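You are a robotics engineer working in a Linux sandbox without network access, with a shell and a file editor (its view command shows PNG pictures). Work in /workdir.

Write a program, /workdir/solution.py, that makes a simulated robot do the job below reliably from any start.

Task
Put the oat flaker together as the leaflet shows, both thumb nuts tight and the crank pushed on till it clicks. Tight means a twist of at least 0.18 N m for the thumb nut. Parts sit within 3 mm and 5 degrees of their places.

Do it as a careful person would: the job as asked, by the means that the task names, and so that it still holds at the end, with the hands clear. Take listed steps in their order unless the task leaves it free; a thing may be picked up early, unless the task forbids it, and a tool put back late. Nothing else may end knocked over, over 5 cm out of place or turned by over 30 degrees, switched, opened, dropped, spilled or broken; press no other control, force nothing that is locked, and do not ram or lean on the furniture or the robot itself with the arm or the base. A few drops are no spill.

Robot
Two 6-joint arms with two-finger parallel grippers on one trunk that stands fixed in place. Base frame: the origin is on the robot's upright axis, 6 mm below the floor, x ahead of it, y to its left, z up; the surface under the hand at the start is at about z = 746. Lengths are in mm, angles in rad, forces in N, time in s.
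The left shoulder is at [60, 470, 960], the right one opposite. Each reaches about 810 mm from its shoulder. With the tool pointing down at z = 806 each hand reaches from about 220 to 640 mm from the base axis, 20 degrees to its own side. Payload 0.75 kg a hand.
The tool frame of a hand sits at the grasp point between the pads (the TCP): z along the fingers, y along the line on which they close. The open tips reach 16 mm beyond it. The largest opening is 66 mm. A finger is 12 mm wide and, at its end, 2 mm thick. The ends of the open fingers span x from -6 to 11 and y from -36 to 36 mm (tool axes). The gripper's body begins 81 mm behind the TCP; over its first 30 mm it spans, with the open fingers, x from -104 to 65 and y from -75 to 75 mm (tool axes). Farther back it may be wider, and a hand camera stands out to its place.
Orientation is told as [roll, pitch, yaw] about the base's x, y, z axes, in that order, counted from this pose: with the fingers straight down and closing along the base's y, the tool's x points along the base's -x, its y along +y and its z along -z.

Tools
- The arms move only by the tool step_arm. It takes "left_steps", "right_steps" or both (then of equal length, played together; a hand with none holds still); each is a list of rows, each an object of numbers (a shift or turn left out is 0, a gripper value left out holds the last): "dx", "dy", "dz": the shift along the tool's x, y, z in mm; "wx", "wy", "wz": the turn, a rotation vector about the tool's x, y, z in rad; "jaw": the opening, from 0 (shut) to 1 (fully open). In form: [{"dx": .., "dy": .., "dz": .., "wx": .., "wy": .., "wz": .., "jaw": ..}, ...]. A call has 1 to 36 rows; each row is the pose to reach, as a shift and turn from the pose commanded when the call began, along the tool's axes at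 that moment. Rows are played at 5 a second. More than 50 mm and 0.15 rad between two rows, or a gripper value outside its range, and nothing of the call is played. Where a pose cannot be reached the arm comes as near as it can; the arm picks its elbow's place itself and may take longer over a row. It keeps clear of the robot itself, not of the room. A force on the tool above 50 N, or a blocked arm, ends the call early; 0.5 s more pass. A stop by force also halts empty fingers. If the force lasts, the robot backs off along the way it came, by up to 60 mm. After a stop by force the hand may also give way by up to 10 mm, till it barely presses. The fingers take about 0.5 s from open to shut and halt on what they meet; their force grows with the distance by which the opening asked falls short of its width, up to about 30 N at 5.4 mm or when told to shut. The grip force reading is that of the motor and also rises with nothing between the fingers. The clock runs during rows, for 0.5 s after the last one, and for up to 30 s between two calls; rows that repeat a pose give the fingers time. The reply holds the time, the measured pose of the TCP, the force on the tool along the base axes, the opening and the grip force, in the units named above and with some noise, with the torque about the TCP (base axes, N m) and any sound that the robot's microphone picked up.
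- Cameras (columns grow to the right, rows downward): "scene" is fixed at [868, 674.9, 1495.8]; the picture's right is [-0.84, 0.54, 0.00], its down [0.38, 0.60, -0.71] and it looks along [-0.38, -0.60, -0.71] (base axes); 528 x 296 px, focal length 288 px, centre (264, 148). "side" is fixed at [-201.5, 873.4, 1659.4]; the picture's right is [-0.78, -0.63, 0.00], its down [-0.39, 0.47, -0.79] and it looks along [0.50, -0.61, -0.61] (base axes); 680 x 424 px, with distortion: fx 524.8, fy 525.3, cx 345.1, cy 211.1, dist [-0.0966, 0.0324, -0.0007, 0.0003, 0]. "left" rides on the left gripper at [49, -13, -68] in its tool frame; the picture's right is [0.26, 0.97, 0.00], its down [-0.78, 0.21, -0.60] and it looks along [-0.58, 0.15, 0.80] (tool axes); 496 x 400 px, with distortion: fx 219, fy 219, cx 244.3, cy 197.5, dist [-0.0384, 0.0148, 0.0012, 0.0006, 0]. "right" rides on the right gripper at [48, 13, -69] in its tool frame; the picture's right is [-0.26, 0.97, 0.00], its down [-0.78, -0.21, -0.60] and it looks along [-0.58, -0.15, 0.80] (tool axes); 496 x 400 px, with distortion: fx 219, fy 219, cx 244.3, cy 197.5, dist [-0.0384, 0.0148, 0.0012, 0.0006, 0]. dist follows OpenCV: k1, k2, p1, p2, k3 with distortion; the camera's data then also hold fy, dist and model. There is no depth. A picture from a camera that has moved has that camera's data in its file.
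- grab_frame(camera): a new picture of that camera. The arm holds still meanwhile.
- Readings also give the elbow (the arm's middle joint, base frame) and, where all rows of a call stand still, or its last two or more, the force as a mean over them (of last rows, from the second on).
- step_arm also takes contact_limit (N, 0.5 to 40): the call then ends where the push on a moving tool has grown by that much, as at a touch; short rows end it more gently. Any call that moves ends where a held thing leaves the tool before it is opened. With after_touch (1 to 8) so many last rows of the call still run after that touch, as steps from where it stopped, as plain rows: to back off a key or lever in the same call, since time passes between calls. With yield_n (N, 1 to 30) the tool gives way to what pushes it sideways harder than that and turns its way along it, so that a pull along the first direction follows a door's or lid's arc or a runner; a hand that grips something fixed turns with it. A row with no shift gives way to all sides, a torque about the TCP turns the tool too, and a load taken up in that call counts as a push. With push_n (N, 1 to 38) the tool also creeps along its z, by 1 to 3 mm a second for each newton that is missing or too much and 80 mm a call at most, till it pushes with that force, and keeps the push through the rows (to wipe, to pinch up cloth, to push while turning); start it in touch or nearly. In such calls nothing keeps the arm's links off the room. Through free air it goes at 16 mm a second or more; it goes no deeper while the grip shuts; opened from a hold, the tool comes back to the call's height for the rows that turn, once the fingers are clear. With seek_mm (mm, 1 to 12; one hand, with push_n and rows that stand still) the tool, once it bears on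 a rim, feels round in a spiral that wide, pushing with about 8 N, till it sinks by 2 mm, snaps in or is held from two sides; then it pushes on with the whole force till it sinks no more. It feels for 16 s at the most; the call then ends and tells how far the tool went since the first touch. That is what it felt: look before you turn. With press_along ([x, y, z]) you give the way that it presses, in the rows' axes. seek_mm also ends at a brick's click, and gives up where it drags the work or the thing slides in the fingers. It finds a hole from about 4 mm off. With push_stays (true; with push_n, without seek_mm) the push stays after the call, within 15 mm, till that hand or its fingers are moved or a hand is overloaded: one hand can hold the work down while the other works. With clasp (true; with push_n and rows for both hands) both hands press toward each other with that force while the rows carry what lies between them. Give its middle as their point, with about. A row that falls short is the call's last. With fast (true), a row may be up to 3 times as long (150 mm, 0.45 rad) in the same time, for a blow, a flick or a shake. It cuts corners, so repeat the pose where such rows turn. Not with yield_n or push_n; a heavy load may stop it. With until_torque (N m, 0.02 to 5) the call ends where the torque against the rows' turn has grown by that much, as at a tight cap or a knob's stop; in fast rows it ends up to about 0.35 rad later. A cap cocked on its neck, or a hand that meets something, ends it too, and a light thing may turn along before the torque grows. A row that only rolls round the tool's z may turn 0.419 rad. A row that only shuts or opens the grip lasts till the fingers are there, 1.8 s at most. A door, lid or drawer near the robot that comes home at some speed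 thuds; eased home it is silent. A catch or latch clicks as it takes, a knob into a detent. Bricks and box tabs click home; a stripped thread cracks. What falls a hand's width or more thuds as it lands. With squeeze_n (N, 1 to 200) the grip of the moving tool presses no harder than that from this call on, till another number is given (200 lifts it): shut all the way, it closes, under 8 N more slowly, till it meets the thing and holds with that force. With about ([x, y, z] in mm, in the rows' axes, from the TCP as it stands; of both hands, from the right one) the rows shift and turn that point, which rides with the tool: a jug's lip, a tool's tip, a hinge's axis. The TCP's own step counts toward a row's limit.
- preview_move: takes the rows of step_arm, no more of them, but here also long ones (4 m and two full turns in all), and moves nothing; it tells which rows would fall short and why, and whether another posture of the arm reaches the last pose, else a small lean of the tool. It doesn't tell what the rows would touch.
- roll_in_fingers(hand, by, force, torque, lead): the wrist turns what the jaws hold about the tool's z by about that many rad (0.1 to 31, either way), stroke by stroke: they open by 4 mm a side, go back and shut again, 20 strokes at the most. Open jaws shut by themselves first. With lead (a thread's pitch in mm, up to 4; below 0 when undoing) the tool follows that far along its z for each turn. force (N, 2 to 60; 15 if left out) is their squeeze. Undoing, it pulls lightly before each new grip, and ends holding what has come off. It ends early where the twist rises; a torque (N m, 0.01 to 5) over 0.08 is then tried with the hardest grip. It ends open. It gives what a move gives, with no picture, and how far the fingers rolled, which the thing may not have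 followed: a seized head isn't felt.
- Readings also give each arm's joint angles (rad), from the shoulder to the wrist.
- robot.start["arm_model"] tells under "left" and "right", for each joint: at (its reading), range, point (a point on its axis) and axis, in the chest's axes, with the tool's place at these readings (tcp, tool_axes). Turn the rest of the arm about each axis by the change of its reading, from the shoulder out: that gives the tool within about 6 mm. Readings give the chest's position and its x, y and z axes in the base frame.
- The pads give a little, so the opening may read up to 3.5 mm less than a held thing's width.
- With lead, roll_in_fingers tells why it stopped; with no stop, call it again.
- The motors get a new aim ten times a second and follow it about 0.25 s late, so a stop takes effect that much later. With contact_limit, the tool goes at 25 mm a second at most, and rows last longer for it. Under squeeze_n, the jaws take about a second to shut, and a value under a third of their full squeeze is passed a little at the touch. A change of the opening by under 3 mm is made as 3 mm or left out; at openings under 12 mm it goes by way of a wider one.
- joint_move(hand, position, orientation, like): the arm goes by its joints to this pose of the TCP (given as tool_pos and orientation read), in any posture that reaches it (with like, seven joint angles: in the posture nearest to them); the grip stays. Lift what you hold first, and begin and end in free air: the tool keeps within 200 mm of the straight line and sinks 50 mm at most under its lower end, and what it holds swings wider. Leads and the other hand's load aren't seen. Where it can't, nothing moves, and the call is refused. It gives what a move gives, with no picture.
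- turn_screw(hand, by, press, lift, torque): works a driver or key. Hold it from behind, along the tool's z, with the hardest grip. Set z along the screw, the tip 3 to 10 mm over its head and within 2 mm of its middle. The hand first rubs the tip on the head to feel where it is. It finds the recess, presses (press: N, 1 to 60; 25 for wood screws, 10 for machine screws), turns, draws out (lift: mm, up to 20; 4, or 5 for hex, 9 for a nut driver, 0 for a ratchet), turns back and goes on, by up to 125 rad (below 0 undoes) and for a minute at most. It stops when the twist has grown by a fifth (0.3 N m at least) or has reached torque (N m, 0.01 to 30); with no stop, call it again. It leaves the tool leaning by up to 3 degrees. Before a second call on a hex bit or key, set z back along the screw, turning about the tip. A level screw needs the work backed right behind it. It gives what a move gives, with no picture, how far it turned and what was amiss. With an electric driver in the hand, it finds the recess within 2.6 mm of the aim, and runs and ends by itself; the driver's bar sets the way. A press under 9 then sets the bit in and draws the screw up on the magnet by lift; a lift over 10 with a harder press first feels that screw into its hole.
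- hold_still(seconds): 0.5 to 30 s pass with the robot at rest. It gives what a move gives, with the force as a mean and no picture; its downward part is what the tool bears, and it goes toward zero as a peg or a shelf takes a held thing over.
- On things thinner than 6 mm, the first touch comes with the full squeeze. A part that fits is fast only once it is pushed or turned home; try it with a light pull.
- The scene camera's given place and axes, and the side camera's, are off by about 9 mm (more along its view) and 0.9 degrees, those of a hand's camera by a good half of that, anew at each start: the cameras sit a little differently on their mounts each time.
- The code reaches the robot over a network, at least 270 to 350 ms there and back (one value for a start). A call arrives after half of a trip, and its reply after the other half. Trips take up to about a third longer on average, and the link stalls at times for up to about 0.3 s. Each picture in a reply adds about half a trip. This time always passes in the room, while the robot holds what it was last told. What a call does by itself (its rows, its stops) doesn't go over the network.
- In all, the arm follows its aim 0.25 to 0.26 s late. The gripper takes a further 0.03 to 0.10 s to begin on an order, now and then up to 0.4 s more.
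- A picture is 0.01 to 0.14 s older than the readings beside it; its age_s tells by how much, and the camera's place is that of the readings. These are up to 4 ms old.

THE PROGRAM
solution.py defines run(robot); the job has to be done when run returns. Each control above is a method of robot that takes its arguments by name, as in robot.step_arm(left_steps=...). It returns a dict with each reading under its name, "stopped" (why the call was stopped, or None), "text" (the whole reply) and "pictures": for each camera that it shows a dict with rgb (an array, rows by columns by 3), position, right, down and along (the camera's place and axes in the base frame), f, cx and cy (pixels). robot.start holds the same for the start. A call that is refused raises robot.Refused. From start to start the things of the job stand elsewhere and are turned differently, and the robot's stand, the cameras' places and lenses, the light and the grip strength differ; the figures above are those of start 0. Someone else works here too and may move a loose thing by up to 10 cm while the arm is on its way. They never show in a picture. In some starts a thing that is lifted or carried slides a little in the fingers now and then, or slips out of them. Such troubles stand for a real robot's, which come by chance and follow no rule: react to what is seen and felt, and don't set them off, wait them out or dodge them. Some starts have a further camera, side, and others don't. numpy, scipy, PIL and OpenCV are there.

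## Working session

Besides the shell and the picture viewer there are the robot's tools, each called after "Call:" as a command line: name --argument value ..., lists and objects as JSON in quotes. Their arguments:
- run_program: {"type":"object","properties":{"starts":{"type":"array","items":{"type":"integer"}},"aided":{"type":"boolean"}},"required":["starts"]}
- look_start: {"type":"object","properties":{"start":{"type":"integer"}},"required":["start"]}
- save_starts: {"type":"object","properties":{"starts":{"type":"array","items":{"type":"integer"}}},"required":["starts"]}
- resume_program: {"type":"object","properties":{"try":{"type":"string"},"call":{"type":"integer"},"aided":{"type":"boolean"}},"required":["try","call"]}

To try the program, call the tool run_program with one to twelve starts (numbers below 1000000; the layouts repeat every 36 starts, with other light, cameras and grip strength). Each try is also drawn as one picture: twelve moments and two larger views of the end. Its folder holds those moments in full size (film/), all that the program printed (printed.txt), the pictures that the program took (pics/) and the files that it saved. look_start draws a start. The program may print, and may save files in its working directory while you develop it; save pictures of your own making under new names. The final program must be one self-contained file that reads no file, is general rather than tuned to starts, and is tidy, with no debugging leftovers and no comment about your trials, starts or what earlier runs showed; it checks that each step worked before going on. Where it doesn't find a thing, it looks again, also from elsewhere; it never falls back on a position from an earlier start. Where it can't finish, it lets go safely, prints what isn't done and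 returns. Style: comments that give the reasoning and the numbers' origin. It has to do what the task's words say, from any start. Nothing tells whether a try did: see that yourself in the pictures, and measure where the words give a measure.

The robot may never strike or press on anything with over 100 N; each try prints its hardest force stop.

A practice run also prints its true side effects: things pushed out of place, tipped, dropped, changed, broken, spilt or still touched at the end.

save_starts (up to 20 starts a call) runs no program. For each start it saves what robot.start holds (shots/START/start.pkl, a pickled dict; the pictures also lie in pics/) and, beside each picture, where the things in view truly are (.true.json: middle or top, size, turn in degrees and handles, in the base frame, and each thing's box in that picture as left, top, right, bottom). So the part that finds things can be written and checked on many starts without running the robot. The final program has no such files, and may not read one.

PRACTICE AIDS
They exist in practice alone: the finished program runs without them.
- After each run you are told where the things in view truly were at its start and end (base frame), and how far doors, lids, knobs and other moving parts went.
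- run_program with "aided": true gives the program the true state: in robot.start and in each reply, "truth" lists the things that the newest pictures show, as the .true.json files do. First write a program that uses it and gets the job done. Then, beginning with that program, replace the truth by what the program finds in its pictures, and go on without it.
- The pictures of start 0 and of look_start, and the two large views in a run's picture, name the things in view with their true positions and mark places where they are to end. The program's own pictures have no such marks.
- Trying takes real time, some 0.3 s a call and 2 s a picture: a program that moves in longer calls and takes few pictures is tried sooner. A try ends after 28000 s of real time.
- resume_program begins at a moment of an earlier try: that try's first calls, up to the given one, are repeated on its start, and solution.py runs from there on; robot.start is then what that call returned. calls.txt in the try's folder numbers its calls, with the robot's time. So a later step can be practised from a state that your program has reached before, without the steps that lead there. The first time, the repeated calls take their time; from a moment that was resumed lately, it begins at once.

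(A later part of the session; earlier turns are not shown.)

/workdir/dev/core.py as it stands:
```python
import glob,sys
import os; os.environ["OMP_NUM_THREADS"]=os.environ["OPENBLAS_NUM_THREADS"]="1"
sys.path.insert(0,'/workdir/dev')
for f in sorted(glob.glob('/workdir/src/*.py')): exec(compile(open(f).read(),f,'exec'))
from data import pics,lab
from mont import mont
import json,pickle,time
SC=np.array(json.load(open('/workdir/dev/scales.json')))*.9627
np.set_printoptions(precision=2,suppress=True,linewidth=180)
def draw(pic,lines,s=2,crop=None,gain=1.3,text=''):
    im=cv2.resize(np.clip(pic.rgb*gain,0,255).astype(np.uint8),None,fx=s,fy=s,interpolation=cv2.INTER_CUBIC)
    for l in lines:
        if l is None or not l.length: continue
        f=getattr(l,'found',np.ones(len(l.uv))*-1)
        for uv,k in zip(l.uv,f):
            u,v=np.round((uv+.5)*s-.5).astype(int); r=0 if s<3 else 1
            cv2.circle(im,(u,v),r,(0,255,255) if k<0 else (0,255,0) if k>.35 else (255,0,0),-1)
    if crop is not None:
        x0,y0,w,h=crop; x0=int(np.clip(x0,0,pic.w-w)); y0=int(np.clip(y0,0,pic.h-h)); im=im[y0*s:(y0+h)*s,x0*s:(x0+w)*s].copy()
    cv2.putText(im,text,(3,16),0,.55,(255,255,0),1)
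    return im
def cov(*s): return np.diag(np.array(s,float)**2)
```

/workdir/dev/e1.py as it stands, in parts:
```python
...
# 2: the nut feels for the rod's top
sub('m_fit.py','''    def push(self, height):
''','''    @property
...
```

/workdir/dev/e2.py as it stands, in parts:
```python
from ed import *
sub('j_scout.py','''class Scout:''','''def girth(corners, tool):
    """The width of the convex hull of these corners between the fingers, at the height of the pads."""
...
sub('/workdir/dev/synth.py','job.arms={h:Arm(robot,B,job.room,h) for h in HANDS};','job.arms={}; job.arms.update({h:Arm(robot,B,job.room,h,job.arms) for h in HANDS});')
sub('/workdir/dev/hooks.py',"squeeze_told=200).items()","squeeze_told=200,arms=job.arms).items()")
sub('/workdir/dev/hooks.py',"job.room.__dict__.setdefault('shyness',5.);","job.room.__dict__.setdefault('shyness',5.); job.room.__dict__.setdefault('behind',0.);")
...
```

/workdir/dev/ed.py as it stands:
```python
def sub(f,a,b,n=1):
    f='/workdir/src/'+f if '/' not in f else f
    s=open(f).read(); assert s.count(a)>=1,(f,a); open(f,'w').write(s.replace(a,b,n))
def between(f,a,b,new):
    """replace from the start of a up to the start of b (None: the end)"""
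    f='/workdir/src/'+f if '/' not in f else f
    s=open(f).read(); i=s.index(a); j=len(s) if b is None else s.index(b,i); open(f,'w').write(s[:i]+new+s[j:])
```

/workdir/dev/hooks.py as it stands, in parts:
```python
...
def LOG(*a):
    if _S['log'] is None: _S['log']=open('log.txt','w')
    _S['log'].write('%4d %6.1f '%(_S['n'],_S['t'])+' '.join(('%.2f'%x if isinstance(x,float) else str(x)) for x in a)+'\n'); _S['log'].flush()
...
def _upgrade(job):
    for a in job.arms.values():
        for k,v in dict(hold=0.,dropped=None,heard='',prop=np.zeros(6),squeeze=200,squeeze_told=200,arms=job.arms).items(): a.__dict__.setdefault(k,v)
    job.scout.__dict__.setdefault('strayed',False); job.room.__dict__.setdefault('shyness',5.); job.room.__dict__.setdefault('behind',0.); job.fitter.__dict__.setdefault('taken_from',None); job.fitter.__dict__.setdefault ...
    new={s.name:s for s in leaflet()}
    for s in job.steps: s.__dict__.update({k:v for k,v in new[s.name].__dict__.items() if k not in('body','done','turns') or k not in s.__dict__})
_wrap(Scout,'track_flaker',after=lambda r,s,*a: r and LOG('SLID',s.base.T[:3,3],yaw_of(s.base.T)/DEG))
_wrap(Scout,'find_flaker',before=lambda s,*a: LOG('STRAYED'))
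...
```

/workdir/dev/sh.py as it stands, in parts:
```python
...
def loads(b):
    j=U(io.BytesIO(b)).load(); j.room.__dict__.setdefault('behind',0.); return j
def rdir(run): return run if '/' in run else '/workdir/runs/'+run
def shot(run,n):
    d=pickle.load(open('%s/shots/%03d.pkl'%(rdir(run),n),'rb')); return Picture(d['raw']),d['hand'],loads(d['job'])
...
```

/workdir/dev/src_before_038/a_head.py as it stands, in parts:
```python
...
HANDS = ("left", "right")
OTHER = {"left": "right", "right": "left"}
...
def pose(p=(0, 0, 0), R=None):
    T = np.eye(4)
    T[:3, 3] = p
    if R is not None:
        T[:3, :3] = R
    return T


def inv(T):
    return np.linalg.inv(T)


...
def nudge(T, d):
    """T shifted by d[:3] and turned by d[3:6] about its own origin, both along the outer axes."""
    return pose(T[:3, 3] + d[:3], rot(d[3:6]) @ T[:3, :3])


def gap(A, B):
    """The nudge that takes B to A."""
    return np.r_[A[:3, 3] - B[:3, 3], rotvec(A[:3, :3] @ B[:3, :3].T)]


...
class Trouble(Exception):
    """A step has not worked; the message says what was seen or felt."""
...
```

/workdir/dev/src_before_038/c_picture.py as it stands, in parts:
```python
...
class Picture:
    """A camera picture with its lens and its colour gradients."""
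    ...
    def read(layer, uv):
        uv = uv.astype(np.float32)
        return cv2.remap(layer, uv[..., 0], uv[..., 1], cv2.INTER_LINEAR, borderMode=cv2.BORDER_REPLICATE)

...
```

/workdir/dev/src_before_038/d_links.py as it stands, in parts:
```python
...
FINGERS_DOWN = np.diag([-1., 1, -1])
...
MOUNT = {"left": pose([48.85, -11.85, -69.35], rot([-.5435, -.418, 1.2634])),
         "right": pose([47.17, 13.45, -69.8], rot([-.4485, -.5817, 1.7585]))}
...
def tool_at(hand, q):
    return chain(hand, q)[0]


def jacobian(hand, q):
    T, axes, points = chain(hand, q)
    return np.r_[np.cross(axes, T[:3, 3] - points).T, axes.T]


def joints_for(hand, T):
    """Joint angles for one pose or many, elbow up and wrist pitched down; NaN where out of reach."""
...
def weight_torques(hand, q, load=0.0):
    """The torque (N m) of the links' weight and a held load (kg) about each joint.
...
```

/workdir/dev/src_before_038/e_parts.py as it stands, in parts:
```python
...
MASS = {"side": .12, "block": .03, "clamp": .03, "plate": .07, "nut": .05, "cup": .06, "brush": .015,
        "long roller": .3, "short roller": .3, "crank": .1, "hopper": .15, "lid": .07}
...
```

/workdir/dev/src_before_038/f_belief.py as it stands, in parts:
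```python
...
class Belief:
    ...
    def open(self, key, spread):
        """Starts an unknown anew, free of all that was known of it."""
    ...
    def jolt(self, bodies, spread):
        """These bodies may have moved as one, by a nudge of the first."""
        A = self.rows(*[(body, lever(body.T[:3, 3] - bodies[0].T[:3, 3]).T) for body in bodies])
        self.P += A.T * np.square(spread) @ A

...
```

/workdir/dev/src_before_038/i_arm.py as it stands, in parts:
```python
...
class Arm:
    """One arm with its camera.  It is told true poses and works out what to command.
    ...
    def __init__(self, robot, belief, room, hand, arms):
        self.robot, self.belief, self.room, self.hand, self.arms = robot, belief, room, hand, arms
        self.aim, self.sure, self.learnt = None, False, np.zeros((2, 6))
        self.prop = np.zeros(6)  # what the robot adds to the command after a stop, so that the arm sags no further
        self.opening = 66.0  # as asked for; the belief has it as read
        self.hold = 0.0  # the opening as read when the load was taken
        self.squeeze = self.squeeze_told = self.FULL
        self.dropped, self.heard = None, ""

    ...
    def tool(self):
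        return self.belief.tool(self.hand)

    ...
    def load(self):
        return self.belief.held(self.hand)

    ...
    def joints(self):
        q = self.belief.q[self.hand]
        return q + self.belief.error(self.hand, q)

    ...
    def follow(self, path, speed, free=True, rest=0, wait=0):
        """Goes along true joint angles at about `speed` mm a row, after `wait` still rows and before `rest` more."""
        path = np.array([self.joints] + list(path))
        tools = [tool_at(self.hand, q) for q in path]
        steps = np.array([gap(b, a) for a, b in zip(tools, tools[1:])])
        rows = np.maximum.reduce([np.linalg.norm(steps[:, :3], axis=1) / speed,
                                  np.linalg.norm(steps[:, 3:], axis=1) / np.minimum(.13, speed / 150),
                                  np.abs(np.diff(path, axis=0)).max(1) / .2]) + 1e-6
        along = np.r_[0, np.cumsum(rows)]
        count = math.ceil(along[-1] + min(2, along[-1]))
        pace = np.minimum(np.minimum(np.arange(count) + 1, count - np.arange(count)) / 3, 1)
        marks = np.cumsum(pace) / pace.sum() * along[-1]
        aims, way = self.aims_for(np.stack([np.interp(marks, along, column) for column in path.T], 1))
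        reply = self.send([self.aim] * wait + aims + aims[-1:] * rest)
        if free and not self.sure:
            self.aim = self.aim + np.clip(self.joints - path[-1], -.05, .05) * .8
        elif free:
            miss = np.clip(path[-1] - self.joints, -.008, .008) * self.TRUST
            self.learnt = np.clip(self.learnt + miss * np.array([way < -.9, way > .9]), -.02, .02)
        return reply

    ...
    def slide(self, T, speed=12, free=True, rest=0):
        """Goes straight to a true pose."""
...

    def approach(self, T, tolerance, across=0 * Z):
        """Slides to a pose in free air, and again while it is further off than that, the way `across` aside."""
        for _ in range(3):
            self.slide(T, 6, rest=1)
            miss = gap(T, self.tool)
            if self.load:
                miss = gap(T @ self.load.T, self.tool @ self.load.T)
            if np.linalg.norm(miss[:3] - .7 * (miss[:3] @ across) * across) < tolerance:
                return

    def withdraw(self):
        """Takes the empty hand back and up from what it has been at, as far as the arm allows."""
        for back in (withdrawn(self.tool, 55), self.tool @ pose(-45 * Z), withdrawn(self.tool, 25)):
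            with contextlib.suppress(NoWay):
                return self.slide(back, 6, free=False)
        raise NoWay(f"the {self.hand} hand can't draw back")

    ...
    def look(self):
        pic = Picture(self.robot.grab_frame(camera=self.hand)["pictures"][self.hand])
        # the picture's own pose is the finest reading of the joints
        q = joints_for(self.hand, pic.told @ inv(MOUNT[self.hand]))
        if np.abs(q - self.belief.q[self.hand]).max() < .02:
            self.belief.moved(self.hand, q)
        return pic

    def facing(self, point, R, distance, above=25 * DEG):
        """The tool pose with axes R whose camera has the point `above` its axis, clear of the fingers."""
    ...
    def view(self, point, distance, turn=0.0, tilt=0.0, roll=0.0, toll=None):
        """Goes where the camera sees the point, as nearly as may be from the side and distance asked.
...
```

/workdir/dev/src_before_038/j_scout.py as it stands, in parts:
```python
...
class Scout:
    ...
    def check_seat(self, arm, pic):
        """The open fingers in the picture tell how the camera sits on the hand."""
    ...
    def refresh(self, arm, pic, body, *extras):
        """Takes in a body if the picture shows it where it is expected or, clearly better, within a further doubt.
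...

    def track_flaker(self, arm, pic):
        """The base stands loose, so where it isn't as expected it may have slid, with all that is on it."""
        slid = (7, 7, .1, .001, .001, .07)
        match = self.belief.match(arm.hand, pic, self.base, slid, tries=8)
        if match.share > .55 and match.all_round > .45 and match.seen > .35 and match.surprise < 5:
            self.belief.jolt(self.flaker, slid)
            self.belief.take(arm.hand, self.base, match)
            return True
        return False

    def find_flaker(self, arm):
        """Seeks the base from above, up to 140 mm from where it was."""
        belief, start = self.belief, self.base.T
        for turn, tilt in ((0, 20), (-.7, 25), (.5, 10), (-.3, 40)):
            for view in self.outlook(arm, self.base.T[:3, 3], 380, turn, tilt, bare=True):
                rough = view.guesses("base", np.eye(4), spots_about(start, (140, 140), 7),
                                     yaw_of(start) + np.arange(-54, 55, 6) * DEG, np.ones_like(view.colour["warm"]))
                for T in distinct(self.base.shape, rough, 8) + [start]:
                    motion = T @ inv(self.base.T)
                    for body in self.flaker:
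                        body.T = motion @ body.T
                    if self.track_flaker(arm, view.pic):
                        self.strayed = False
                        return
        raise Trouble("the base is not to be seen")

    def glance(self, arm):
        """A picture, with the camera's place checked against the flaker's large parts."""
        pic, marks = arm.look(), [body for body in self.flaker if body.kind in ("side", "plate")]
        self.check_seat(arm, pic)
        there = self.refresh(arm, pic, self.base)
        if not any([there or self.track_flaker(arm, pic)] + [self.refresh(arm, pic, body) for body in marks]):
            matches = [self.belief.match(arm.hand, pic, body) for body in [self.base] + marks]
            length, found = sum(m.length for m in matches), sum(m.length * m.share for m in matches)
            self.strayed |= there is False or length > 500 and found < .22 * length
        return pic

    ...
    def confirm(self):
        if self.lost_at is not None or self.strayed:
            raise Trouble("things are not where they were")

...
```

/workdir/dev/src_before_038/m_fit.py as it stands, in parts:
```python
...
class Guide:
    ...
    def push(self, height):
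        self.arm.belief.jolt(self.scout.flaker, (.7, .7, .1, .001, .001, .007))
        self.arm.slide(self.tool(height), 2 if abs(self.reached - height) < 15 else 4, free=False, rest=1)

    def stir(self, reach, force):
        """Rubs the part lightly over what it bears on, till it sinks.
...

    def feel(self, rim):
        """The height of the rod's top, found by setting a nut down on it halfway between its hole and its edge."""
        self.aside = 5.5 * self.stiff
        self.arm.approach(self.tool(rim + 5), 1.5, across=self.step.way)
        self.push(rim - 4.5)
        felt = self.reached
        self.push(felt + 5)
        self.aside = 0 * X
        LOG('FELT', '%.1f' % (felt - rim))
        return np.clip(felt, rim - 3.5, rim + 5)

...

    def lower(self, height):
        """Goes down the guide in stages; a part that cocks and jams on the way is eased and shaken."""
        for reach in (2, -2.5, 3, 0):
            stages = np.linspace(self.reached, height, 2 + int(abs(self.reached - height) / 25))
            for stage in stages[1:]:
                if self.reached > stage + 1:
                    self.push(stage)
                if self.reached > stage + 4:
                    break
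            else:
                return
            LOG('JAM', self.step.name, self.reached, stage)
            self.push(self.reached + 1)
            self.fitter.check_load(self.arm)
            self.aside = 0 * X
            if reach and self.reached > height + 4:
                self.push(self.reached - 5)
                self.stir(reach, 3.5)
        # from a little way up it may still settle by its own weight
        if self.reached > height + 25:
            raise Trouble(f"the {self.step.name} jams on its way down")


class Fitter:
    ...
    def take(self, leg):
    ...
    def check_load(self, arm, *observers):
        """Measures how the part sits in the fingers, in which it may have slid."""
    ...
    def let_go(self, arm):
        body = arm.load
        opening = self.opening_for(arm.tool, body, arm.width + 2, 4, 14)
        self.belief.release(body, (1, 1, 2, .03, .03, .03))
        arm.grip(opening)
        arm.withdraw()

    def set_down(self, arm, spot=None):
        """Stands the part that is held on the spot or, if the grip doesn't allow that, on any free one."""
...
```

```bash
cd /workdir/dev; cat > t42.py <<'E'
from sh import *
import re
np.set_printoptions(precision=2,suppress=True,linewidth=200)
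D={}
for run in sorted(glob.glob('/workdir/runs/03[357]_*')):
    L=[eval(l) for l in open(run+'/joints.txt')]
    txt=open(run+'/log.txt').read()
    if 'stopped in row' in txt: continue
    M=[m for m in re.finditer(r'move (\w+) v(\d+) to .* err \[(.*?)\]',txt)]
    if len(M)!=len(L): continue
    last={}
    for m,(h,aim,q,F,k) in zip(M,L):
        q=np.array(q); tau=weight_torques(h,q,MASS[k] if k else 0)
        if h in last: D.setdefault((run[-11:],h),[]).append((int(m[2]),q,q-last[h],tau,aim-q,np.array(m[3].split(),float)))
        last[h]=q
pickle.dump(D,open('fric.pkl','wb'))
for key,rows in list(D.items())[-14:]:
    out=[]
    for j in (0,1,2):
        R=[(r[3][j],np.sign(r[2][j]),r[4][j]*1e3) for r in rows if r[0]==6 and abs(r[2][j])>.008]
        t,s,y=np.array(R).T; d=1e3*(Arm.DRAG[j]+Arm.DRAG_PER_TORQUE[j]*abs(t)); y=y+Arm.SAG[j]*t*1e3
        A=np.c_[d,s*d]; w=np.ones(len(y))
        for _ in range(5): c=np.linalg.lstsq(A*w[:,None],y*w,rcond=None)[0]; e=y-A@c; w=1/np.sqrt(1+(e/2)**2)
        out.append('c %5.2f f %.2f res %.1f|'%(*c,np.percentile(abs(e),80)))
    print(key[0][-7:],key[1][0],*out)
E
python t42.py
```

```text
start26 r c -0.07 f 1.12 res 1.2| c -0.12 f 0.98 res 3.0| c  0.48 f 0.42 res 5.6|
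start26 l c  0.09 f 1.40 res 2.2| c -0.02 f 0.94 res 4.6| c -0.39 f 1.00 res 7.4|
start27 r c -0.25 f 1.41 res 3.5| c -0.05 f 0.91 res 4.0| c  0.41 f 0.78 res 6.6|
start27 l c  0.26 f 1.08 res 2.1| c -0.04 f 0.93 res 5.2| c  0.06 f 0.98 res 5.0|
start30 r c  0.13 f 1.37 res 1.7| c -0.07 f 0.99 res 3.2| c  0.51 f 0.65 res 6.9|
start30 l c  0.02 f 1.52 res 0.7| c  0.02 f 0.92 res 3.9| c  0.33 f 0.55 res 8.4|
start31 r c -0.26 f 0.96 res 2.1| c -0.10 f 0.90 res 3.1| c  0.06 f 0.75 res 7.9|
start31 l c -0.16 f 1.07 res 0.9| c -0.00 f 0.93 res 3.2| c  0.16 f 0.93 res 6.0|
start33 r c  0.22 f 1.37 res 1.8| c -0.14 f 0.98 res 2.7| c  0.32 f 0.66 res 5.7|
start33 l c -0.07 f 1.26 res 2.1| c -0.07 f 0.90 res 5.8| c  0.35 f 0.72 res 6.6|
start34 r c  0.56 f 1.07 res 0.5| c  0.03 f 0.95 res 3.1| c  0.18 f 0.71 res 6.2|
start34 l c -0.73 f 0.73 res 1.1| c  0.01 f 0.87 res 3.4| c -0.03 f 0.61 res 4.4|
start35 r c  0.09 f 1.49 res 1.3| c -0.15 f 0.89 res 4.1| c  0.53 f 0.85 res 8.9|
start35 l c -0.04 f 0.93 res 2.2| c -0.10 f 0.91 res 2.8| c  0.22 f 0.83 res 7.0|
```

```bash
cd /workdir/dev; cat > t43.py <<'E'
from sh import *
np.set_printoptions(precision=2,suppress=True,linewidth=200)
D=pickle.load(open('fric.pkl','rb'))
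def fit(A,y):
    w=np.ones(len(y))
    for _ in range(8): c=np.linalg.lstsq(A*w[:,None],y*w,rcond=None)[0]; e=y-A@c; w=1/np.sqrt(1+(e/2)**2)
    return c,e
for j in (1,2):
    R=[(r[3][j],np.sign(r[2][j]),r[4][j]*1e3,r[1][2],np.sign(r[2][3-j]),r[3][3-j],i/len(rows),abs(r[2][j]),r[4][3-j]*1e3+Arm.SAG[3-j]*r[3][3-j]*1e3) for k,rows in D.items() for i,r in enumerate(rows) if r[0]==6 and abs(r[2][j])>.008]
    t,s,y,q2,so,to,when,dq,lo=np.array(R).T; one=t*0+1
    print('joint',j,len(y),'tau',np.percentile(t,[5,50,95]))
    base=[t,one,s,s*abs(t)]
    for name,ex in dict(none=[],so=[so],lo=[lo],when=[when],iq=[1/(q2-.2)],siq=[s/(q2-.2)],to=[to],sto=[s*abs(to)],sdq=[s*np.minimum(dq,.1)]).items():
        c,e=fit(np.array(base+ex).T,y); print('  ',name,c,np.percentile(abs(e),[50,80,95]))
    c,e=fit(np.array(base).T,y)
    for a,b in ((.4,.7),(.7,.9),(.9,1.2),(1.2,1.6),(1.6,3)):
        m=(q2>a)&(q2<b); print('   q2',a,b,m.sum(),'+',np.percentile(e[m&(s>0)],[10,50,90]),'-',np.percentile(e[m&(s<0)],[10,50,90]))
E
python t43.py
```

```text
joint 1 2151 tau [5.18 8.22 9.49]
   none [-2.79 -1.09  3.81  1.27] [2.07 4.32 7.46]
   so [-2.79 -1.09  3.79  1.27  0.02] [2.07 4.31 7.46]
   lo [-2.75 -1.23  5.51  1.05 -0.17] [1.91 3.69 6.69]
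   when [-2.77 -1.66  4.08  1.24  0.78] [2.07 4.33 7.47]
   iq [-2.65 -1.58  3.97  1.24 -0.64] [2.06 4.31 7.46]
   siq [-2.83 -0.81  2.79  1.59 -1.55] [2.04 4.3  7.46]
   to [-2.3  -1.07  3.47  1.29 -1.22] [2.05 4.3  7.49]
   sto [-2.78 -1.24  3.83  1.47 -0.49] [2.05 4.32 7.38]
   sdq [-2.82 -0.74  1.81  1.42 13.33] [2.05 4.26 7.4 ]
   q2 0.4 0.7 59 + [-10.42  -2.91   5.18] - [-7.21  4.34 12.96]
   q2 0.7 0.9 286 + [-5.37 -0.82  4.85] - [-4.83  0.13  7.45]
   q2 0.9 1.2 722 + [-4.14 -0.05  4.14] - [-4.67  0.16  4.83]
   q2 1.2 1.6 574 + [-3.34  0.41  4.07] - [-3.   -0.29  4.47]
   q2 1.6 3 510 + [-3.12 -0.17  3.27] - [-3.94  0.49  4.32]
joint 2 2429 tau [2.01 3.46 4.23]
   none [-2.91 -0.16  7.52 -0.34] [ 3.87  8.15 14.06]
   so [-2.96  0.07  7.67 -0.39 -0.18] [ 3.88  8.09 14.01]
   lo [-3.29  1.55  9.14 -0.89 -0.13] [ 3.75  7.71 13.28]
   when [-2.96  0.44  7.47 -0.33 -0.89] [ 3.89  8.08 14.03]
   iq [-2.89 -0.17  7.54 -0.34 -0.06] [ 3.85  8.14 14.04]
   siq [-3.    0.1   6.99  0.8  -3.06] [ 3.87  8.16 14.02]
   to [-3.58 -1.32  7.33 -0.28  0.42] [ 3.86  8.19 14.1 ]
   sto [-2.99  0.1   8.99  0.51 -0.53] [ 3.9   8.16 14.08]
   sdq [-2.89 -0.22  6.95 -0.33 16.97] [ 3.84  8.09 14.09]
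   q2 0.4 0.7 93 + [-23.03  -3.34  17.22] - [-12.84   1.57  21.43]
   q2 0.7 0.9 473 + [-10.13  -1.3   10.34] - [-11.26   1.01  10.85]
   q2 0.9 1.2 865 + [-8.54 -0.02  7.62] - [-9.19 -0.02  8.55]
   q2 1.2 1.6 587 + [-6.02  0.68  6.28] - [-7.32 -0.36  6.52]
   q2 1.6 3 411 + [-5.39  0.03  4.57] - [-4.81 -0.58  3.69]
```

```bash
cd /workdir; f=runs/037_start16/log.txt; awk '$1>=588 && $1<=623' $f | grep -vE "match (block|clamp|cup|long|short|.*tray|brush|lid|hopper|crank|nut )|\[51[0-9].0, -(9|1[01])\.|PIC" | cut -c1-125 | sed -E 's/ +/ /g; s/^ ?([0-9]+) [0-9.]+/\1/; s/ w 2.*//'; grep -E "BODY (base|nut)" $f
```

```text
588 move left v6 to [ 492.6 -105.3 927.6] err [-1.4 -1.2 -0.6] [ 0.1 0.2 -0.2]
589 TRUTH thumb nut [492.0, -108.0, 917.0] yaw -142.00 tilt 4 [908.0, 926.0]
589 TRUTH thumb nut [501.0, -10.0, 898.0] yaw -140.00 tilt 0 [889.0, 906.0]
589 match nut* share 0.59 len 155 seen 0.80 sur 0.9 [ 0.32 -0.38 -0.04] [ 0.11 -0.53 -10.27]
589 match nut* share 0.57 len 160 seen 0.83 sur 1.0 [-0.11 0.4 0.09] [ -0.13 -0.67 -11.18]
589 match nut* share 0.50 len 162 seen 0.83 sur 0.3 [-0.24 0.82 0.28] [-1.68 -0.58 -2.28]
589 match nut* share 0.52 len 155 seen 0.79 sur 0.3 [0.35 0.09 0.2 ] [-2.34 -0.04 6.1 ]
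590 TRUTH thumb nut [492.0, -108.0, 917.0] yaw -142.00 tilt 4 [908.0, 926.0]
590 TRUTH thumb nut [501.0, -10.0, 898.0] yaw -140.00 tilt 0 [889.0, 906.0]
590 match plate share 0.73 len 432 seen 0.79 sur 5.6 [-3.27 -1.46 -0.54] [ 0.03 0.09 -2.86]
590 match nut* share 0.45 len 100 seen 0.61 sur 1.6 [-0.76 2.49 0.54] [0.4 0.43 5.35]
590 load [ 9.42 0.64 20.96] doubt [0.83 0.34 1.39 6.69 0.97 4.8 ]
591 move left v6 to [488.4 -99.3 926.1] err [-0.2 1.1 -0.1] [ 0. -0.2 0. ]
592 move left v2 to [ 488.2 -100.4 915.7] err [-0.4 0.1 -1. ] [ 0.2 -0.2 -0.2]
593 move left v2 to [ 487.7 -100.3 916. ] err [-0.9 0.2 -4.7] [ 0.2 0.4 -0.1]
593 FELT -5.5
594 move left v6 to [ 493.3 -102.5 916. ] err [ 1.4 2.3 -5.7] [ 0.6 -0. -0.1]
595 move left v6 to [ 494. -103.7 919.1] err [ 2. 1.1 -2.6] [0.3 0.4 0.3]
596 move left v6 to [ 488. -108.2 925.1] err [-4. -3.3 3.3] [-0.3 -0.1 -0.5]
597 move left v2 to [ 489.8 -107.5 920.8] err [-2.2 -2.7 8.1] [-0.7 -0.6 -0.4]
598 at [-3. -0.71 11.53]
599 at [ 0.97 -1.5 11.92]
600 at [-1.74 -1.18 11.62]
601 at [-0.22 -1.16 11.4 ]
602 at [2.33 2.16 9.51]
603 move left v2 to [ 494.9 -104.3 918.4] err [ 0.3 -1.4 8.7] [-0.4 -0.5 -0.2]
603 ENTRY right nut 0 depth -3.3/-0.8/-0.7 of 8.1 aside 3.1
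604 move left v2 to [ 493.8 -102.9 919.6] err [-1.2 1.5 -5.1] [ 0.5 0.4 -0. ]
605 move left v6 to [ 491.7 -104.5 928.1] err [-0.2 0.3 -0.2] [-0.1 0.2 0. ]
606 TRUTH thumb nut [492.0, -107.0, 920.0] yaw -132.00 tilt 4 [910.0, 929.0]
606 TRUTH thumb nut [501.0, -11.0, 898.0] yaw -139.00 tilt 0 [889.0, 906.0]
606 match nut* share 0.54 len 145 seen 0.76 sur 0.3 [ 0.3 -0.42 -0.08] [-0.21 -0.21 -1. ]
606 match nut* share 0.54 len 145 seen 0.76 sur 0.3 [ 0.72 -1.06 -0.14] [-0.51 -0.39 -0.73]
606 match nut* share 0.54 len 145 seen 0.76 sur 0.2 [ 0.52 -0.67 -0.08] [-0.55 -0.41 -0.2 ]
606 match nut* share 0.61 len 145 seen 0.76 sur 0.8 [ 0.52 -0.77 -0.1 ] [ -0.29 -0.39 -13.72]
607 TRUTH thumb nut [492.0, -107.0, 920.0] yaw -132.00 tilt 4 [910.0, 929.0]
607 TRUTH thumb nut [501.0, -11.0, 898.0] yaw -139.00 tilt 0 [889.0, 906.0]
607 match side share 0.68 len 295 seen 0.33 sur 2.6 [-1.11 0.75 -0.51] [ 0.11 0.19 -0.21]
607 match plate share 0.76 len 445 seen 0.81 sur 1.3 [ 0.11 -0.11 -0.23] [ 0.07 0.06 -0.15]
607 match nut* share 0.49 len 80 seen 0.51 sur 2.4 [-2.56 3.33 0.69] [0.7 1.28 9.95]
607 load [ 8.98 0.72 21.75] doubt [1.07 0.44 1.8 8.59 1. 6.06]
608 move left v6 to [ 480.2 -103.2 927.1] err [-0.9 -0.6 0.9] [-0. 0.1 -0. ]
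609 move left v2 to [ 479.1 -103.2 915.9] err [-2. -0.6 -0.7] [ 0.3 0.2 -0. ]
610 move left v2 to [ 480.5 -101.8 917.5] err [-0.6 0.8 -3.4] [ 0.3 0.2 -0.2]
610 FELT -5.3
611 move left v6 to [ 483.7 -103.9 915.6] err [-0.6 3. -6.1] [0.5 0.5 0.4]
612 move left v6 to [ 483.5 -104.2 915.7] err [-0.8 2.8 -6. ] [1. 0.6 0.2]
613 move left v6 to [ 483.4 -104.4 916. ] err [-1. 2.5 -5.7] [1.1 0.5 0.1]
614 move left v2 to [ 485. -106.1 915.5] err [0.6 0.8 2.8] [-0. 0.3 0.3]
615 at [0.83 0.76 6.41]
616 at [-1.91 1.81 -0.95]
617 move left v2 to [ 483.6 -104.8 908.1] err [ 0.8 0.1 -1.4] [ 0.3 -0. -0.2]
617 ENTRY right nut 1 depth 2.2/9.7/9.6 of 8.1 aside 2.4
618 move right v42 to [ 340. -375.3 1070.5] err [-0. 0.7 0.5] [-0.1 -0.1 0.1] w 65.9 F [1.3, -0.8, -4.5]
618 SEAT right nut height -0.8
619 grip left 38.7 -> 38.7
620 move left v6 to [469.5 -86.5 958.4] err [ 2. -0.9 1.1] [-0.3 -0.3 0.2] w 38.7 F [8.6, -13.4, -2.6]
621 TRUTH thumb nut [484.0, -107.0, 898.0] yaw -121.00 tilt 0 [890.0, 906.0]
621 TRUTH thumb nut [502.0, -16.0, 898.0] yaw -137.00 tilt 0 [889.0, 906.0]
621 match plate share 0.71 len 850 seen 0.49 sur 5.5 [ 2.56 -6.08 -0.73] [-0.11 -0.28 2.08]
621 match plate share 0.71 len 850 seen 0.49 sur 5.5 [ 2.56 -6.08 -0.73] [-0.11 -0.28 2.08]
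621 VERIFY right nut True up -5.4 aside 4.2 angle 1.1
622 move left v42 to [ 342.6 374.9 1072.6] err [ 2.6 -1.1 2.6] [-0. -0.4 -0.2] w 38.7 F [5.9, -2.7, 2.4]
623 move right v42 to [ 489.5 -112.1 949.6] err [-1.5 2.3 2.3] [ 0.1 -0.1 -0.2] w 34.9 F [-11.8, -8.5, -2.9]
  41  106.0 BODY base [517.4 -71.3 824.4] yaw -1 tilt 0.0 
  41  106.0 BODY nut [426.7 294.8 761. ] yaw 1 tilt 0.0 
  41  106.0 BODY nut [323.4 190.4 757.1] yaw -30 tilt 0.1 
 935 2568.9 BODY base [505.3 -65.5 824.8] yaw -13 tilt 0.1 
 935 2568.9 BODY nut [516.7 -14.3 898. ] yaw 33 tilt 0.1 fitted
 935 2568.9 BODY nut [ 493.5 -115.8  898.2] yaw -88 tilt 0.2 fitted
```

```bash
cd /workdir/dev; cat > t44.py <<'E'
from sh import *
np.set_printoptions(precision=2,suppress=True,linewidth=200)
D=pickle.load(open('fric.pkl','rb'))
S={}
for k,rows in D.items():
    S[k]=[(i,(r[4][2]*1e3+2.91*r[3][2]-np.sign(r[2][2])*6.5)*.15*math.sin(min(r[1][2]-.2,1.4)),r[1][2]) for i,r in enumerate(rows) if r[0]==6 and abs(r[2][2])>.012 and r[1][2]<1.4]
for lo,hi in((1,1),(2,3),(4,8),(9,20),(21,60),(61,200)):
    P=np.array([(a[1],b[1]) for s in S.values() for a in s for b in s if lo<=b[0]-a[0]<=hi]).clip(-3,3); print(lo,hi,len(P),np.corrcoef(P.T)[0,1].round(2),P.std().round(2))
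E
python t44.py; grep -n "def jacobian" -A12 ../src/d_links.py; head -c 600 ../runs/037_start26/calls.txt
```

```text
1 1 308 0.27 0.78
2 3 396 0.18 0.77
4 8 1263 0.16 0.75
9 20 2507 0.17 0.75
21 60 6345 0.1 0.75
61 200 9596 0.13 0.77
33:def jacobian(hand, q):
34-    T, axes, points = chain(hand, q)
35-    return np.r_[np.cross(axes, T[:3, 3] - points).T, axes.T]
36-
37-
38-def joints_for(hand, T):
39-    """Joint angles for one pose or many, elbow up and wrist pitched down; NaN where out of reach."""
40-    T = np.asarray(T)
41-    w = T[..., :3, 3] - HAND * T[..., :3, 2] - SHOULDER[hand]
42-    upper, lean = np.linalg.norm(UPPER_ARM), math.atan2(UPPER_ARM[0], UPPER_ARM[2])
43-    c = ((w * w).sum(-1) - upper ** 2 - FOREARM ** 2) / (2 * upper * FOREARM)
44-    bend = np.arccos(np.where(np.abs(c) <= 1, c, np.nan))
45-    waist = np.arctan2(w[..., 1], w[..., 0])
1 1.9 s joint_move
2 3.3 s joint_move
3 6.5 s step_arm
4 6.9 s grab_frame
5 10.0 s step_arm
6 10.3 s grab_frame
7 13.4 s step_arm
8 13.8 s grab_frame
9 18.1 s step_arm
10 18.5 s grab_frame
11 21.5 s step_arm
12 21.9 s grab_frame
13 28.0 s step_arm
14 28.5 s grab_frame
15 33.0 s step_arm
16 33.4 s grab_frame
17 36.2 s step_arm
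18 36.5 s grab_frame
19 39.0 s step_arm
20 39.4 s grab_frame
21 42.5 s step_arm
22 42.9 s grab_frame
23 73.3 s step_arm
24 77.0 s step_arm
25 77.4 s grab_frame
26 79.4 s step_arm
27 79.8 s grab_frame
28 83.2 s step_arm
29 83.5 s grab_frame
30 86.9 s step_arm
31 87.4 s gra
```

```bash
cd /workdir/dev; cat > t45.py <<'E'
from sh import *
import re
np.set_printoptions(precision=2,suppress=True,linewidth=200)
out=[]
for run in ('037_start25','037_start31','037_start35'):
    L=[eval(l) for l in open(rdir(run)+'/joints.txt')]; i=-1; prev=None
    for l in open(rdir(run)+'/log.txt'):
        if '  move ' in l: i+=1; prev=int(l.split()[0])
        m=re.search(r'(\d+) +\S+ PIC (\d+) (\w+)',l)
        if m and prev==int(m[1])-1 and L[i][0]==m[3]:
            d=pickle.load(open('%s/shots/%03d.pkl'%(rdir(run),int(m[2])),'rb')); q=loads(d['job']).belief.q[m[3]]; q0=np.array(L[i][2])
            out.append(np.r_[(q-q0)*1e3,gap(tool_at(m[3],q),tool_at(m[3],q0))*[1,1,1,1e3,1e3,1e3],q[2]])
out=np.array(out); print(len(out),out.mean(0),'\n',out.std(0)); m=out[:,-1]<1; print(m.sum(),out[m].std(0))
E
python t45.py
```

```text
531 [-0.05 -0.08  0.66  0.26 -0.3   1.21 -0.08 -0.03 -0.15  0.53  0.49 -1.19  1.25] 
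 [1.13 2.08 4.19 1.64 2.74 2.11 0.55 0.48 0.56 1.1  1.16 1.21 0.39]
169 [0.79 2.38 5.22 1.2  3.33 1.82 0.49 0.4  0.53 1.1  1.11 1.28 0.11]
```

```bash
cd /workdir/dev; cat > t45.py <<'E'
from sh import *
import re
np.set_printoptions(precision=2,suppress=True,linewidth=200)
out=[];prev=None
for f in sorted(glob.glob(rdir('037_start25')+'/shots/*.pkl')):
    d=pickle.load(open(f,'rb')); h=OTHER[d['hand']]; q=loads(d['job']).belief.q[h]
    if prev and prev[0]==h and 0<abs(q-prev[1]).max()<.05: out.append(np.r_[(q-prev[1])*1e3,gap(tool_at(h,q),tool_at(h,prev[1]))*[1,1,1,1e3,1e3,1e3]])
    prev=h,q
out=np.array(out); print(len(out),out.mean(0),'\n',out.std(0),'\n',np.median(abs(out),0))
E
python t45.py
```

```text
36 [ 0.13 -0.16  0.16 -0.11  0.    0.07 -0.04  0.02 -0.   -0.11  0.    0.05] 
 [0.32 0.26 0.29 0.4  0.35 0.28 0.05 0.05 0.04 0.46 0.23 0.22] 
 [0.12 0.31 0.3  0.   0.01 0.12 0.05 0.   0.   0.   0.   0.  ]
```

```bash
cd /workdir/dev; cat > t45.py <<'E'
from sh import *
import re
np.set_printoptions(precision=2,suppress=True,linewidth=200)
for run in ('037_start25','037_start31','037_start35'):
    out={'left':[],'right':[]}
    L=[eval(l) for l in open(rdir(run)+'/joints.txt')]; i=-1; prev=None
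    for l in open(rdir(run)+'/log.txt'):
        if '  move ' in l: i+=1; prev=int(l.split()[0])
        m=re.search(r'(\d+) +\S+ PIC (\d+) (\w+)',l)
        if m and prev==int(m[1])-1 and L[i][0]==m[3]:
            d=pickle.load(open('%s/shots/%03d.pkl'%(rdir(run),int(m[2])),'rb')); q=loads(d['job']).belief.q[m[3]]; q0=np.array(L[i][2])
            out[m[3]].append(gap(inv(tool_at(m[3],q0))@tool_at(m[3],q),np.eye(4))*[1,1,1,1e3,1e3,1e3])
    for h,o in out.items(): print(run,h,np.median(o,0),np.median(abs(o-np.median(o,0)),0))
E
python t45.py; grep -n "MOUNT" -B1 -A4 ../src/d_links.py | head -30
```

```text
037_start25 left [-0.05 -0.1  -0.12  0.08  0.24  2.67] [0.12 0.11 0.11 1.22 0.96 0.51]
037_start25 right [-0.01 -0.11 -0.03 -0.04 -0.54  2.79] [0.13 0.13 0.11 0.62 0.92 0.51]
037_start31 left [-0.    0.04 -0.17  0.06  0.02  0.07] [0.14 0.11 0.16 0.49 0.72 0.43]
037_start31 right [1.3  0.33 0.97 0.19 0.1  0.45] [0.1  0.11 0.14 0.71 0.79 0.42]
037_start35 left [-0.03  0.01 -0.18 -0.32 -0.32  1.27] [0.13 0.12 0.09 0.79 0.57 0.36]
037_start35 right [-0.04 -0.04 -0.08  0.44 -0.47  1.21] [0.11 0.12 0.11 0.57 0.68 0.58]
11-# Where the hand cameras' pictures say they sit in the tool frame.
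12:MOUNT = {"left": pose([48.85, -11.85, -69.35], rot([-.5435, -.418, 1.2634])),
13-         "right": pose([47.17, 13.45, -69.8], rot([-.4485, -.5817, 1.7585]))}
14-
15-
16-def chain(hand, q):
```

```bash
cd /workdir/dev; grep -n "MOUNT" ../src/*.py | cut -c1-140; cat > t46.py <<'E'
from sh import *
np.set_printoptions(precision=1,suppress=True,linewidth=200)
for h in HANDS:
    o=[]
    for f in sorted(glob.glob('/workdir/shots/*/start.pkl')):
        s=pickle.load(open(f,'rb')); R=Rotation.from_euler("xyz",s[h+"_orientation"]).as_matrix()@FINGERS_DOWN
        o.append(gap(inv(pose(s[h+'_tool_pos'],R))@Picture(s['pictures'][h]).told,MOUNT[h])*[1,1,1,1e3,1e3,1e3])
        if abs(o[-1][:3]).max()>.4: print(f.split('/')[3],o[-1][:3],end='; ')
    print('\n',h,np.mean(o,0),np.std(o,0))
E
python t46.py
```

```text
../src/d_links.py:12:MOUNT = {"left": pose([48.85, -11.85, -69.35], rot([-.5435, -.418, 1.2634])),
../src/f_belief.py:100:        return self.tool(hand) @ nudge(MOUNT[hand], self["seat", hand])
../src/i_arm.py:250:        q = joints_for(self.hand, pic.told @ inv(MOUNT[self.hand]))
../src/i_arm.py:257:        ray = MOUNT[self.hand][:3, :3] @ [0, -math.sin(above), math.cos(above)]
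../src/i_arm.py:258:        return pose(point - R @ (MOUNT[self.hand][:3, 3] + distance * ray), R)
../src/i_arm.py:276:            costs[np.isfinite(costs)] += [toll(T @ MOUNT[self.hand]) for T in tools[np.isfinite(costs)]]
0 [ 1.2 -0.5  1. ]; 17 [1.  0.  0.8]; 19 [-0.5  0.1  0.1]; 33 [-1.2  0.6  2. ]; 37 [ 0.4  0.1 -0.2]; 4 [ 0.   0.  -0.4]; 
 left [ 0.1  0.  -0.  -0.2 -0.3  1.1] [0.3 0.2 0.4 1.  1.1 1. ]
31 [1.3 0.6 0.9]; 
 right [-0.   0.1 -0.1  0.2 -0.2  1. ] [0.3 0.2 0.2 0.9 1.1 1. ]
```

```bash
cd /workdir/dev; sed -i 's/print(run,h,np.median(o,0),np.median(abs(o-np.median(o,0)),0))/print(run,h,np.percentile(abs(o-np.median(o,0)),95,axis=0),abs(o-np.median(o,0)).max(0))/' t45.py; python t45.py; grep -n "told" ../src/*.py | cut -c1-160; sed -n 10,20p ../src/c_picture.py
```

```text
037_start25 left [0.41 0.51 0.44 3.08 2.51 1.36] [0.67 1.86 2.42 8.39 3.7  2.51]
037_start25 right [0.35 0.37 0.54 1.74 2.25 1.53] [0.77 0.41 0.77 3.28 3.8  3.26]
037_start31 left [0.67 0.37 0.72 1.66 2.12 1.48] [0.69 0.49 1.66 2.31 3.29 2.25]
037_start31 right [0.41 0.41 0.43 1.89 2.05 1.31] [0.85 0.71 1.32 2.98 4.71 2.73]
037_start35 left [0.38 0.41 0.46 2.   2.03 1.22] [0.69 0.74 1.42 2.52 4.61 3.49]
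037_start35 right [0.41 0.37 0.45 1.75 1.87 1.28] [0.59 0.48 0.97 2.65 3.26 2.77]
../src/c_picture.py:17:        self.told = pose(data["position"], u @ vt)
../src/i_arm.py:4:    """One arm with its camera.  It is told true poses and works out what to command.
../src/i_arm.py:24:        self.squeeze = self.squeeze_told = self.FULL
../src/i_arm.py:91:        if self.squeeze != self.squeeze_told:
../src/i_arm.py:95:            self.squeeze_told = self.squeeze
../src/i_arm.py:250:        q = joints_for(self.hand, pic.told @ inv(MOUNT[self.hand]))
    def __init__(self, data):
        self.rgb = data["rgb"]
        self.h, self.w = self.rgb.shape[:2]
        self.f = np.array([data["f"], data.get("fy", data["f"])], float)
        self.c = np.array([data["cx"], data["cy"]], float)
        self.dist = np.array(data.get("dist", [0] * 5), float)
        u, _, vt = np.linalg.svd(np.array([data["right"], data["down"], data["along"]], float).T)
        self.told = pose(data["position"], u @ vt)
        # brightness, red against blue and green against both; hue counts more, as shade leaves it alone
        mix = np.array([[1 / 3, 1 / 3, 1 / 3], [.8, 0, -.8], [-.8, 1.6, -.8]], np.float32)
        layers = cv2.GaussianBlur(self.rgb.astype(np.float32), (0, 0), .7) @ mix.T
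```

```bash
cd /workdir/dev; cat > e3.py <<'E'
from ed import *
between('i_arm.py','''        # the picture's own pose is the finest''','''        if np.abs(q - self.belief.q[self.hand]).max() < .02:''','''        # The picture's own pose tells how the arm has settled since the last reading.  It is reckoned
        # with a mount that may be 2 mm off the usual one, which is told by what mostly lies between the two.
        self.mounts.append(gap(inv(tool_at(self.hand, self.belief.q[self.hand])) @ pic.told, MOUNT[self.hand]))
        q = joints_for(self.hand, pic.told @ inv(nudge(MOUNT[self.hand], np.median(self.mounts, 0))))
''')
sub('i_arm.py','''self.dropped, self.heard = None, ""''','''self.dropped, self.heard, self.mounts = None, "", []''')
sub('/workdir/dev/hooks.py',"arms=job.arms).items()","arms=job.arms,mounts=[]).items()")
sub('i_arm.py','''            miss = np.clip(path[-1] - self.joints, -.008, .008) * self.TRUST
''','''            # joint errors that cancel at the tool, as shoulder's and elbow's do at full length, aren't friction's
            J = jacobian(self.hand, self.joints) * np.c_[[1, 1, 1, 200, 200, 200]] / 80
            miss = np.linalg.solve(J.T @ J + np.eye(6), J.T @ J @ (path[-1] - self.joints))
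            miss *= self.TRUST * .008 / np.maximum(np.abs(miss), max(.008, *np.abs(miss[1:3])))
''')
between('i_arm.py','''    def approach(self''','''    def withdraw(self''','''    def approach(self, T, tolerance, across=0 * Z):
        """Slides to a pose in free air, and again while it is further off than that, the way `across` aside."""
        learnt, misses, end = self.learnt, [], self.load.T if self.load else np.eye(4)
        for _ in range(3):
            self.slide(T, 6, rest=1)
            miss = gap(T @ end, self.tool @ end)[:3]
            misses.append(miss - .7 * (miss @ across) * across)
            if np.linalg.norm(misses[-1]) < tolerance:
                return
        # if it came no nearer, it is touching something, and there was nothing to learn
        if misses[-1] @ misses[0] > .7 * misses[0] @ misses[0]:
            self.learnt = learnt

''')
between('j_scout.py','''    def track_flaker(self''','''    def find_flaker(self''','''    def track_flaker(self, arm, pic, body):
        """The flaker stands loose, so where a large part of it isn't as expected, the whole may have slid."""
        slid = (7, 7, .1, .001, .001, .07)
        match = self.belief.match(arm.hand, pic, body, slid, tries=8)
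        if match.share > .55 and match.all_round > .45 and match.seen > .35 and match.length > 250 and match.surprise < 5:
            self.belief.jolt(self.flaker, slid)
            self.belief.take(arm.hand, body, match)
            return True
        return False

''')
sub('j_scout.py','self.track_flaker(arm, view.pic):','self.track_flaker(arm, view.pic, self.base):')
between('j_scout.py','''        pic, marks = arm.look()''','''        return pic

    def review''','''        pic, marks = arm.look(), [body for body in self.flaker if body.kind in ("base", "side", "plate")]
        self.check_seat(arm, pic)
        seen = [self.refresh(arm, pic, body) for body in marks]
        if not any([there or self.track_flaker(arm, pic, body) for body, there in zip(marks, seen)]):
            matches = [self.belief.match(arm.hand, pic, body) for body in marks]
            length, found = sum(m.length for m in matches), sum(m.length * m.share for m in matches)
            self.strayed |= seen[0] is False or length > 500 and found < .22 * length
''')
sub('/workdir/dev/hooks.py',"LOG('SLID',s.base","LOG('SLID',a[2].kind,s.base")
sub('n_nut.py','''        arm.withdraw()
        return tight''','''        arm.withdraw()
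        self.belief.jolt(self.scout.flaker, (2, 2, .05, .0005, .0005, .04))
        return tight''')
between('m_fit.py','''    def feel(self''','''    def lower(self''','''    def lift(self, height):
        """Goes straight back from where the part is."""
        self.aside = self.place - self.reached * self.step.way
        self.push(height)
        self.aside = 0 * X

    def feel(self, rim):
        """The height of the rod's top, found by setting a nut down on it halfway between its hole and its edge."""
        self.aside = 5 * self.stiff
        self.arm.approach(self.tool(rim + 6), 1.5, across=self.step.way)
        self.push(rim - 4.5)
        felt = self.reached
        self.lift(max(rim, felt) + 7)
        LOG('FELT', '%.1f' % (felt - rim))
        return np.clip(felt, rim - 3.5, rim + 5)

    def enter(self, seen, *observers):
        """Gets the part past a rim, whose height is seen to about 3 mm.

        For a nut's short way in that is too rough, and its head would sink nearly as far beside the rod.
        """
        depth, nut = min(10, seen - self.step.drop + 2), self.step.kind == "nut"
        for reach in (4, -4, 5.5, -5.5):
            self.aside = 0 * X
            self.arm.approach(self.tool(seen + 7), 3)
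            self.fitter.check_load(self.arm, *observers)
            self.scout.confirm()
            rim = self.feel(seen) if nut else seen
            self.arm.approach(self.tool(max(rim, seen) + 4), 1, across=self.step.way)
            self.push(rim - 5)
            stall = self.reached
            if stall > rim - 3:
                self.stir(reach, 2.5)
            second = rim - self.reached  #DEV
            self.push(rim - depth)
            LOG('ENTRY', self.step.name, (4, -4, 5.5, -5.5).index(reach), 'depth %.1f/%.1f/%.1f of %.1f aside %.1f' % (rim - stall, second, rim - self.reached, depth, np.linalg.norm(np.cross(self.place, self.step.way))))
            if self.reached < np.clip(stall, rim, rim + 4) - .45 * depth:
                if nut:
                    self.fitter.check_load(self.arm, *observers)
                    LOG('ONROD', self.place)
                if np.linalg.norm(np.cross(self.place, self.step.way)) < (4.5 if nut else 8):
                    return
            self.lift(seen + 9)
        raise Trouble(f"the {self.step.name} doesn't find its way in")

''')
E
python e3.py; sed -n 31,34p ../src/j_scout.py; f=../runs/037_start33/log.txt; awk '$1>=326 && $1<=347' $f | grep -vE "TRUTH|sighting|match (block|clamp|cup|.*tray|brush|lid|hopper|crank|nut )" | sed -E 's/ +/ /g; s/^ ?([0-9]+) [0-9.]+/\1/; s/ F .*//' | cut -c1-120
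```

```text
    @property
    def flaker(self):
        return [self.base] + [body for body in self.belief.bodies if body.fitted]
326 grip right 0.0 -> 30.7
327 move right v7 to [ 436.9 -275.5 826.9] err [ 0.4 -0.2 0.2] [ 0.1 -0.1 -0.1] w 30.7
328 PIC 91 right
328 match long roller* share 0.58 len 655 seen 0.55 sur 0.8 [ 0.11 -0.31 -0.95] [0.79 0.32 0.37]
328 load [ 3.42 0.01 12.49] doubt [0.25 0.15 0.36 1.8 0.27 0.12]
329 move right v28 to [415.8 6.2 889.9] err [-2.9 1.6 -3.9] [-0.7 0.2 0.3] w 30.7
330 move left v42 to [ 417.2 146.7 1013.5] err [ 2.5 0.9 -2.6] [0.1 0.1 0.1] w 65.9
331 move right v6 to [417.4 3. 885.5] err [-1.3 -1.6 -3.3] [-0.3 0.3 -0.1] w 30.7
332 move right v6 to [418.7 4. 887.8] err [-0. -0.6 -1.1] [-0. 0. 0.2] w 30.7
333 PIC 92 right
333 match long roller* share 0.62 len 642 seen 0.53 sur 0.8 [-0.36 0.22 0.24] [-0.76 -0.18 -0.76]
334 PIC 93 left
334 match side share 0.12 len 267 seen 0.47 sur 0.8 [ 0.43 0.43 -0.62] [ 0.06 -0. 0.01]
334 match side share 0.15 len 130 seen 0.34 sur 0.7 [-0.7 -0.67 0.4 ] [-0.06 0.04 -0.05]
334 match side share 0.12 len 267 seen 0.47 sur 0.8 [ 0.43 0.43 -0.62] [ 0.06 -0. 0.01]
334 match side share 0.15 len 130 seen 0.34 sur 0.7 [-0.7 -0.67 0.4 ] [-0.06 0.04 -0.05]
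334 match long roller* share 0.20 len 170 seen 0.66 sur 1.0 [-1.03 -0.59 0.02] [-0.06 0.06 -0.17]
334 load [ 3.13 0.04 12.12] doubt [0.25 0.14 0.35 1.89 0.27 0.12]
334 TROUBLE things are not where they were
335 move right v4 to [417.8 4.4 895. ] err [-1. 0.3 -0.6] [ 0.2 0.4 -0. ] w 30.7
336 move left v42 to [ 342.8 377.5 1068.3] err [ 2.8 1.5 -1.7] [0.1 0.2 0.5] w 65.9
337 move right v28 to [ 436.1 -275.3 816.8] err [-1.2 -0.4 -0.7] [ 0. -0.1 -0.1] w 30.7
338 PIC 94 right
338 match long roller* share 0.57 len 665 seen 0.57 sur 2.9 [ 0.28 -0.74 -2.64] [ 1.85 0.73 -0.18]
338 load [ 3.97 0.05 14.65] doubt [0.25 0.14 0.35 1.96 0.29 0.13]
339 move right v6 to [ 437.7 -275.1 791.4] err [ 0.8 -1.4 1.5] [ 0.1 -0.1 0.2] w 30.7
340 move right v6 to [ 437.4 -274.8 790.2] err [ 0.5 -1.1 0.3] [-0.1 0. 0.2] w 30.7
341 move right v3 to [ 435. -274.1 784.3] err [-1.8 -0.5 1.4] [-0.1 0.2 0. ] w 30.7
342 grip right 46.7 -> 46.7
343 move right v6 to [ 436.3 -270.1 841.7] err [0.4 1.5 2.2] [ 0. -0.2 0.1] w 46.7
344 PIC 95 right
344 match long roller share 0.44 len 507 seen 0.75 sur 1.0 [ 0.47 1.95 -0.33] [0.77 0.29 0.01]
344 CHECKPOINT attempt long roller cpu 138
344 STRAYED
346 move right v42 to [ 260.9 -31.5 1079.7] err [-0.7 -0.5 3.7] [ 0.4 -0.2 0.2] w 65.9
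347 PIC 96 right
347 match base share 0.62 len 745 seen 0.62 sur 1.2 [-3.74 -1.78 0.66] [-0.01 -0.01 -0. ]
347 SLID [439.94 4.05 767.46] 13.54
347 TAKE long roller right cost 0.5 tilt 1 w 30.9 spot None
```

```bash
cd /workdir/dev; python sh.py 037_start33 93,96 1.3 2; grep -E "^ *[0-9]+ +[0-9.]+ (left|right) zero|size" ../runs/037_start33/log.txt | sed -E 's/ +/ /g; s/learnt.*//'; python - <<'E'
from sh import *
for n in (0,2,4,20,40,60,80,88,93,99):
    pic,h,j=shot('037_start33',n); print(n,h,gap(inv(tool_at(h,j.belief.q[h]))@pic.told,MOUNT[h])[:3],end='; ')
E
```

```text
 53 145.1 size 0.90
 53 145.1 left zero [ -2.54 -67.09 44.14 -11.92 71.69 95.59] give [0. 1.73 0.7 2.64 2.13 0. ] seat [ -1.66 -6.48 1.99 -0.6 -8.08 -27.37] 
 53 145.1 right zero [ 14.08 -21.19 34.35 17.1 6.56 -76.37] give [ 0. -0.49 0.48 0.38 -1.86 0. ] seat [-0.82 -0.49 2.24 7.9 1.61 -4.51] 
 550 1431.9 size 0.91
 550 1431.9 left zero [ 7.77 -76.38 39.05 -13.31 71.21 95.83] give [ 0. 2.79 2.26 11.35 14.76 0. ] seat [ -0.38 -5.79 0.66 3.91 -9.43 -22.48] 
 550 1431.9 right zero [ 13.71 -8.57 6.3 19.37 14.34 -81.73] give [ 0. -0.22 2.33 -2.2 -5.77 0. ] seat [-0.94 -0.57 2.17 7.49 2.24 -4.79] 
0 right [-0. -0.  0.]; 2 right [ 0. -0.  0.]; 4 right [-0.  0.  0.]; 20 left [-0.  0. -0.]; 40 left [ 0. -0.  0.]; 60 left [ 0. -0.  0.]; 80 left [0. 0. 0.]; 88 right [ 0. -0.  0.]; 93 left [ 0. -0.  0.]; 99 right [0. 0. 0.]; 
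```

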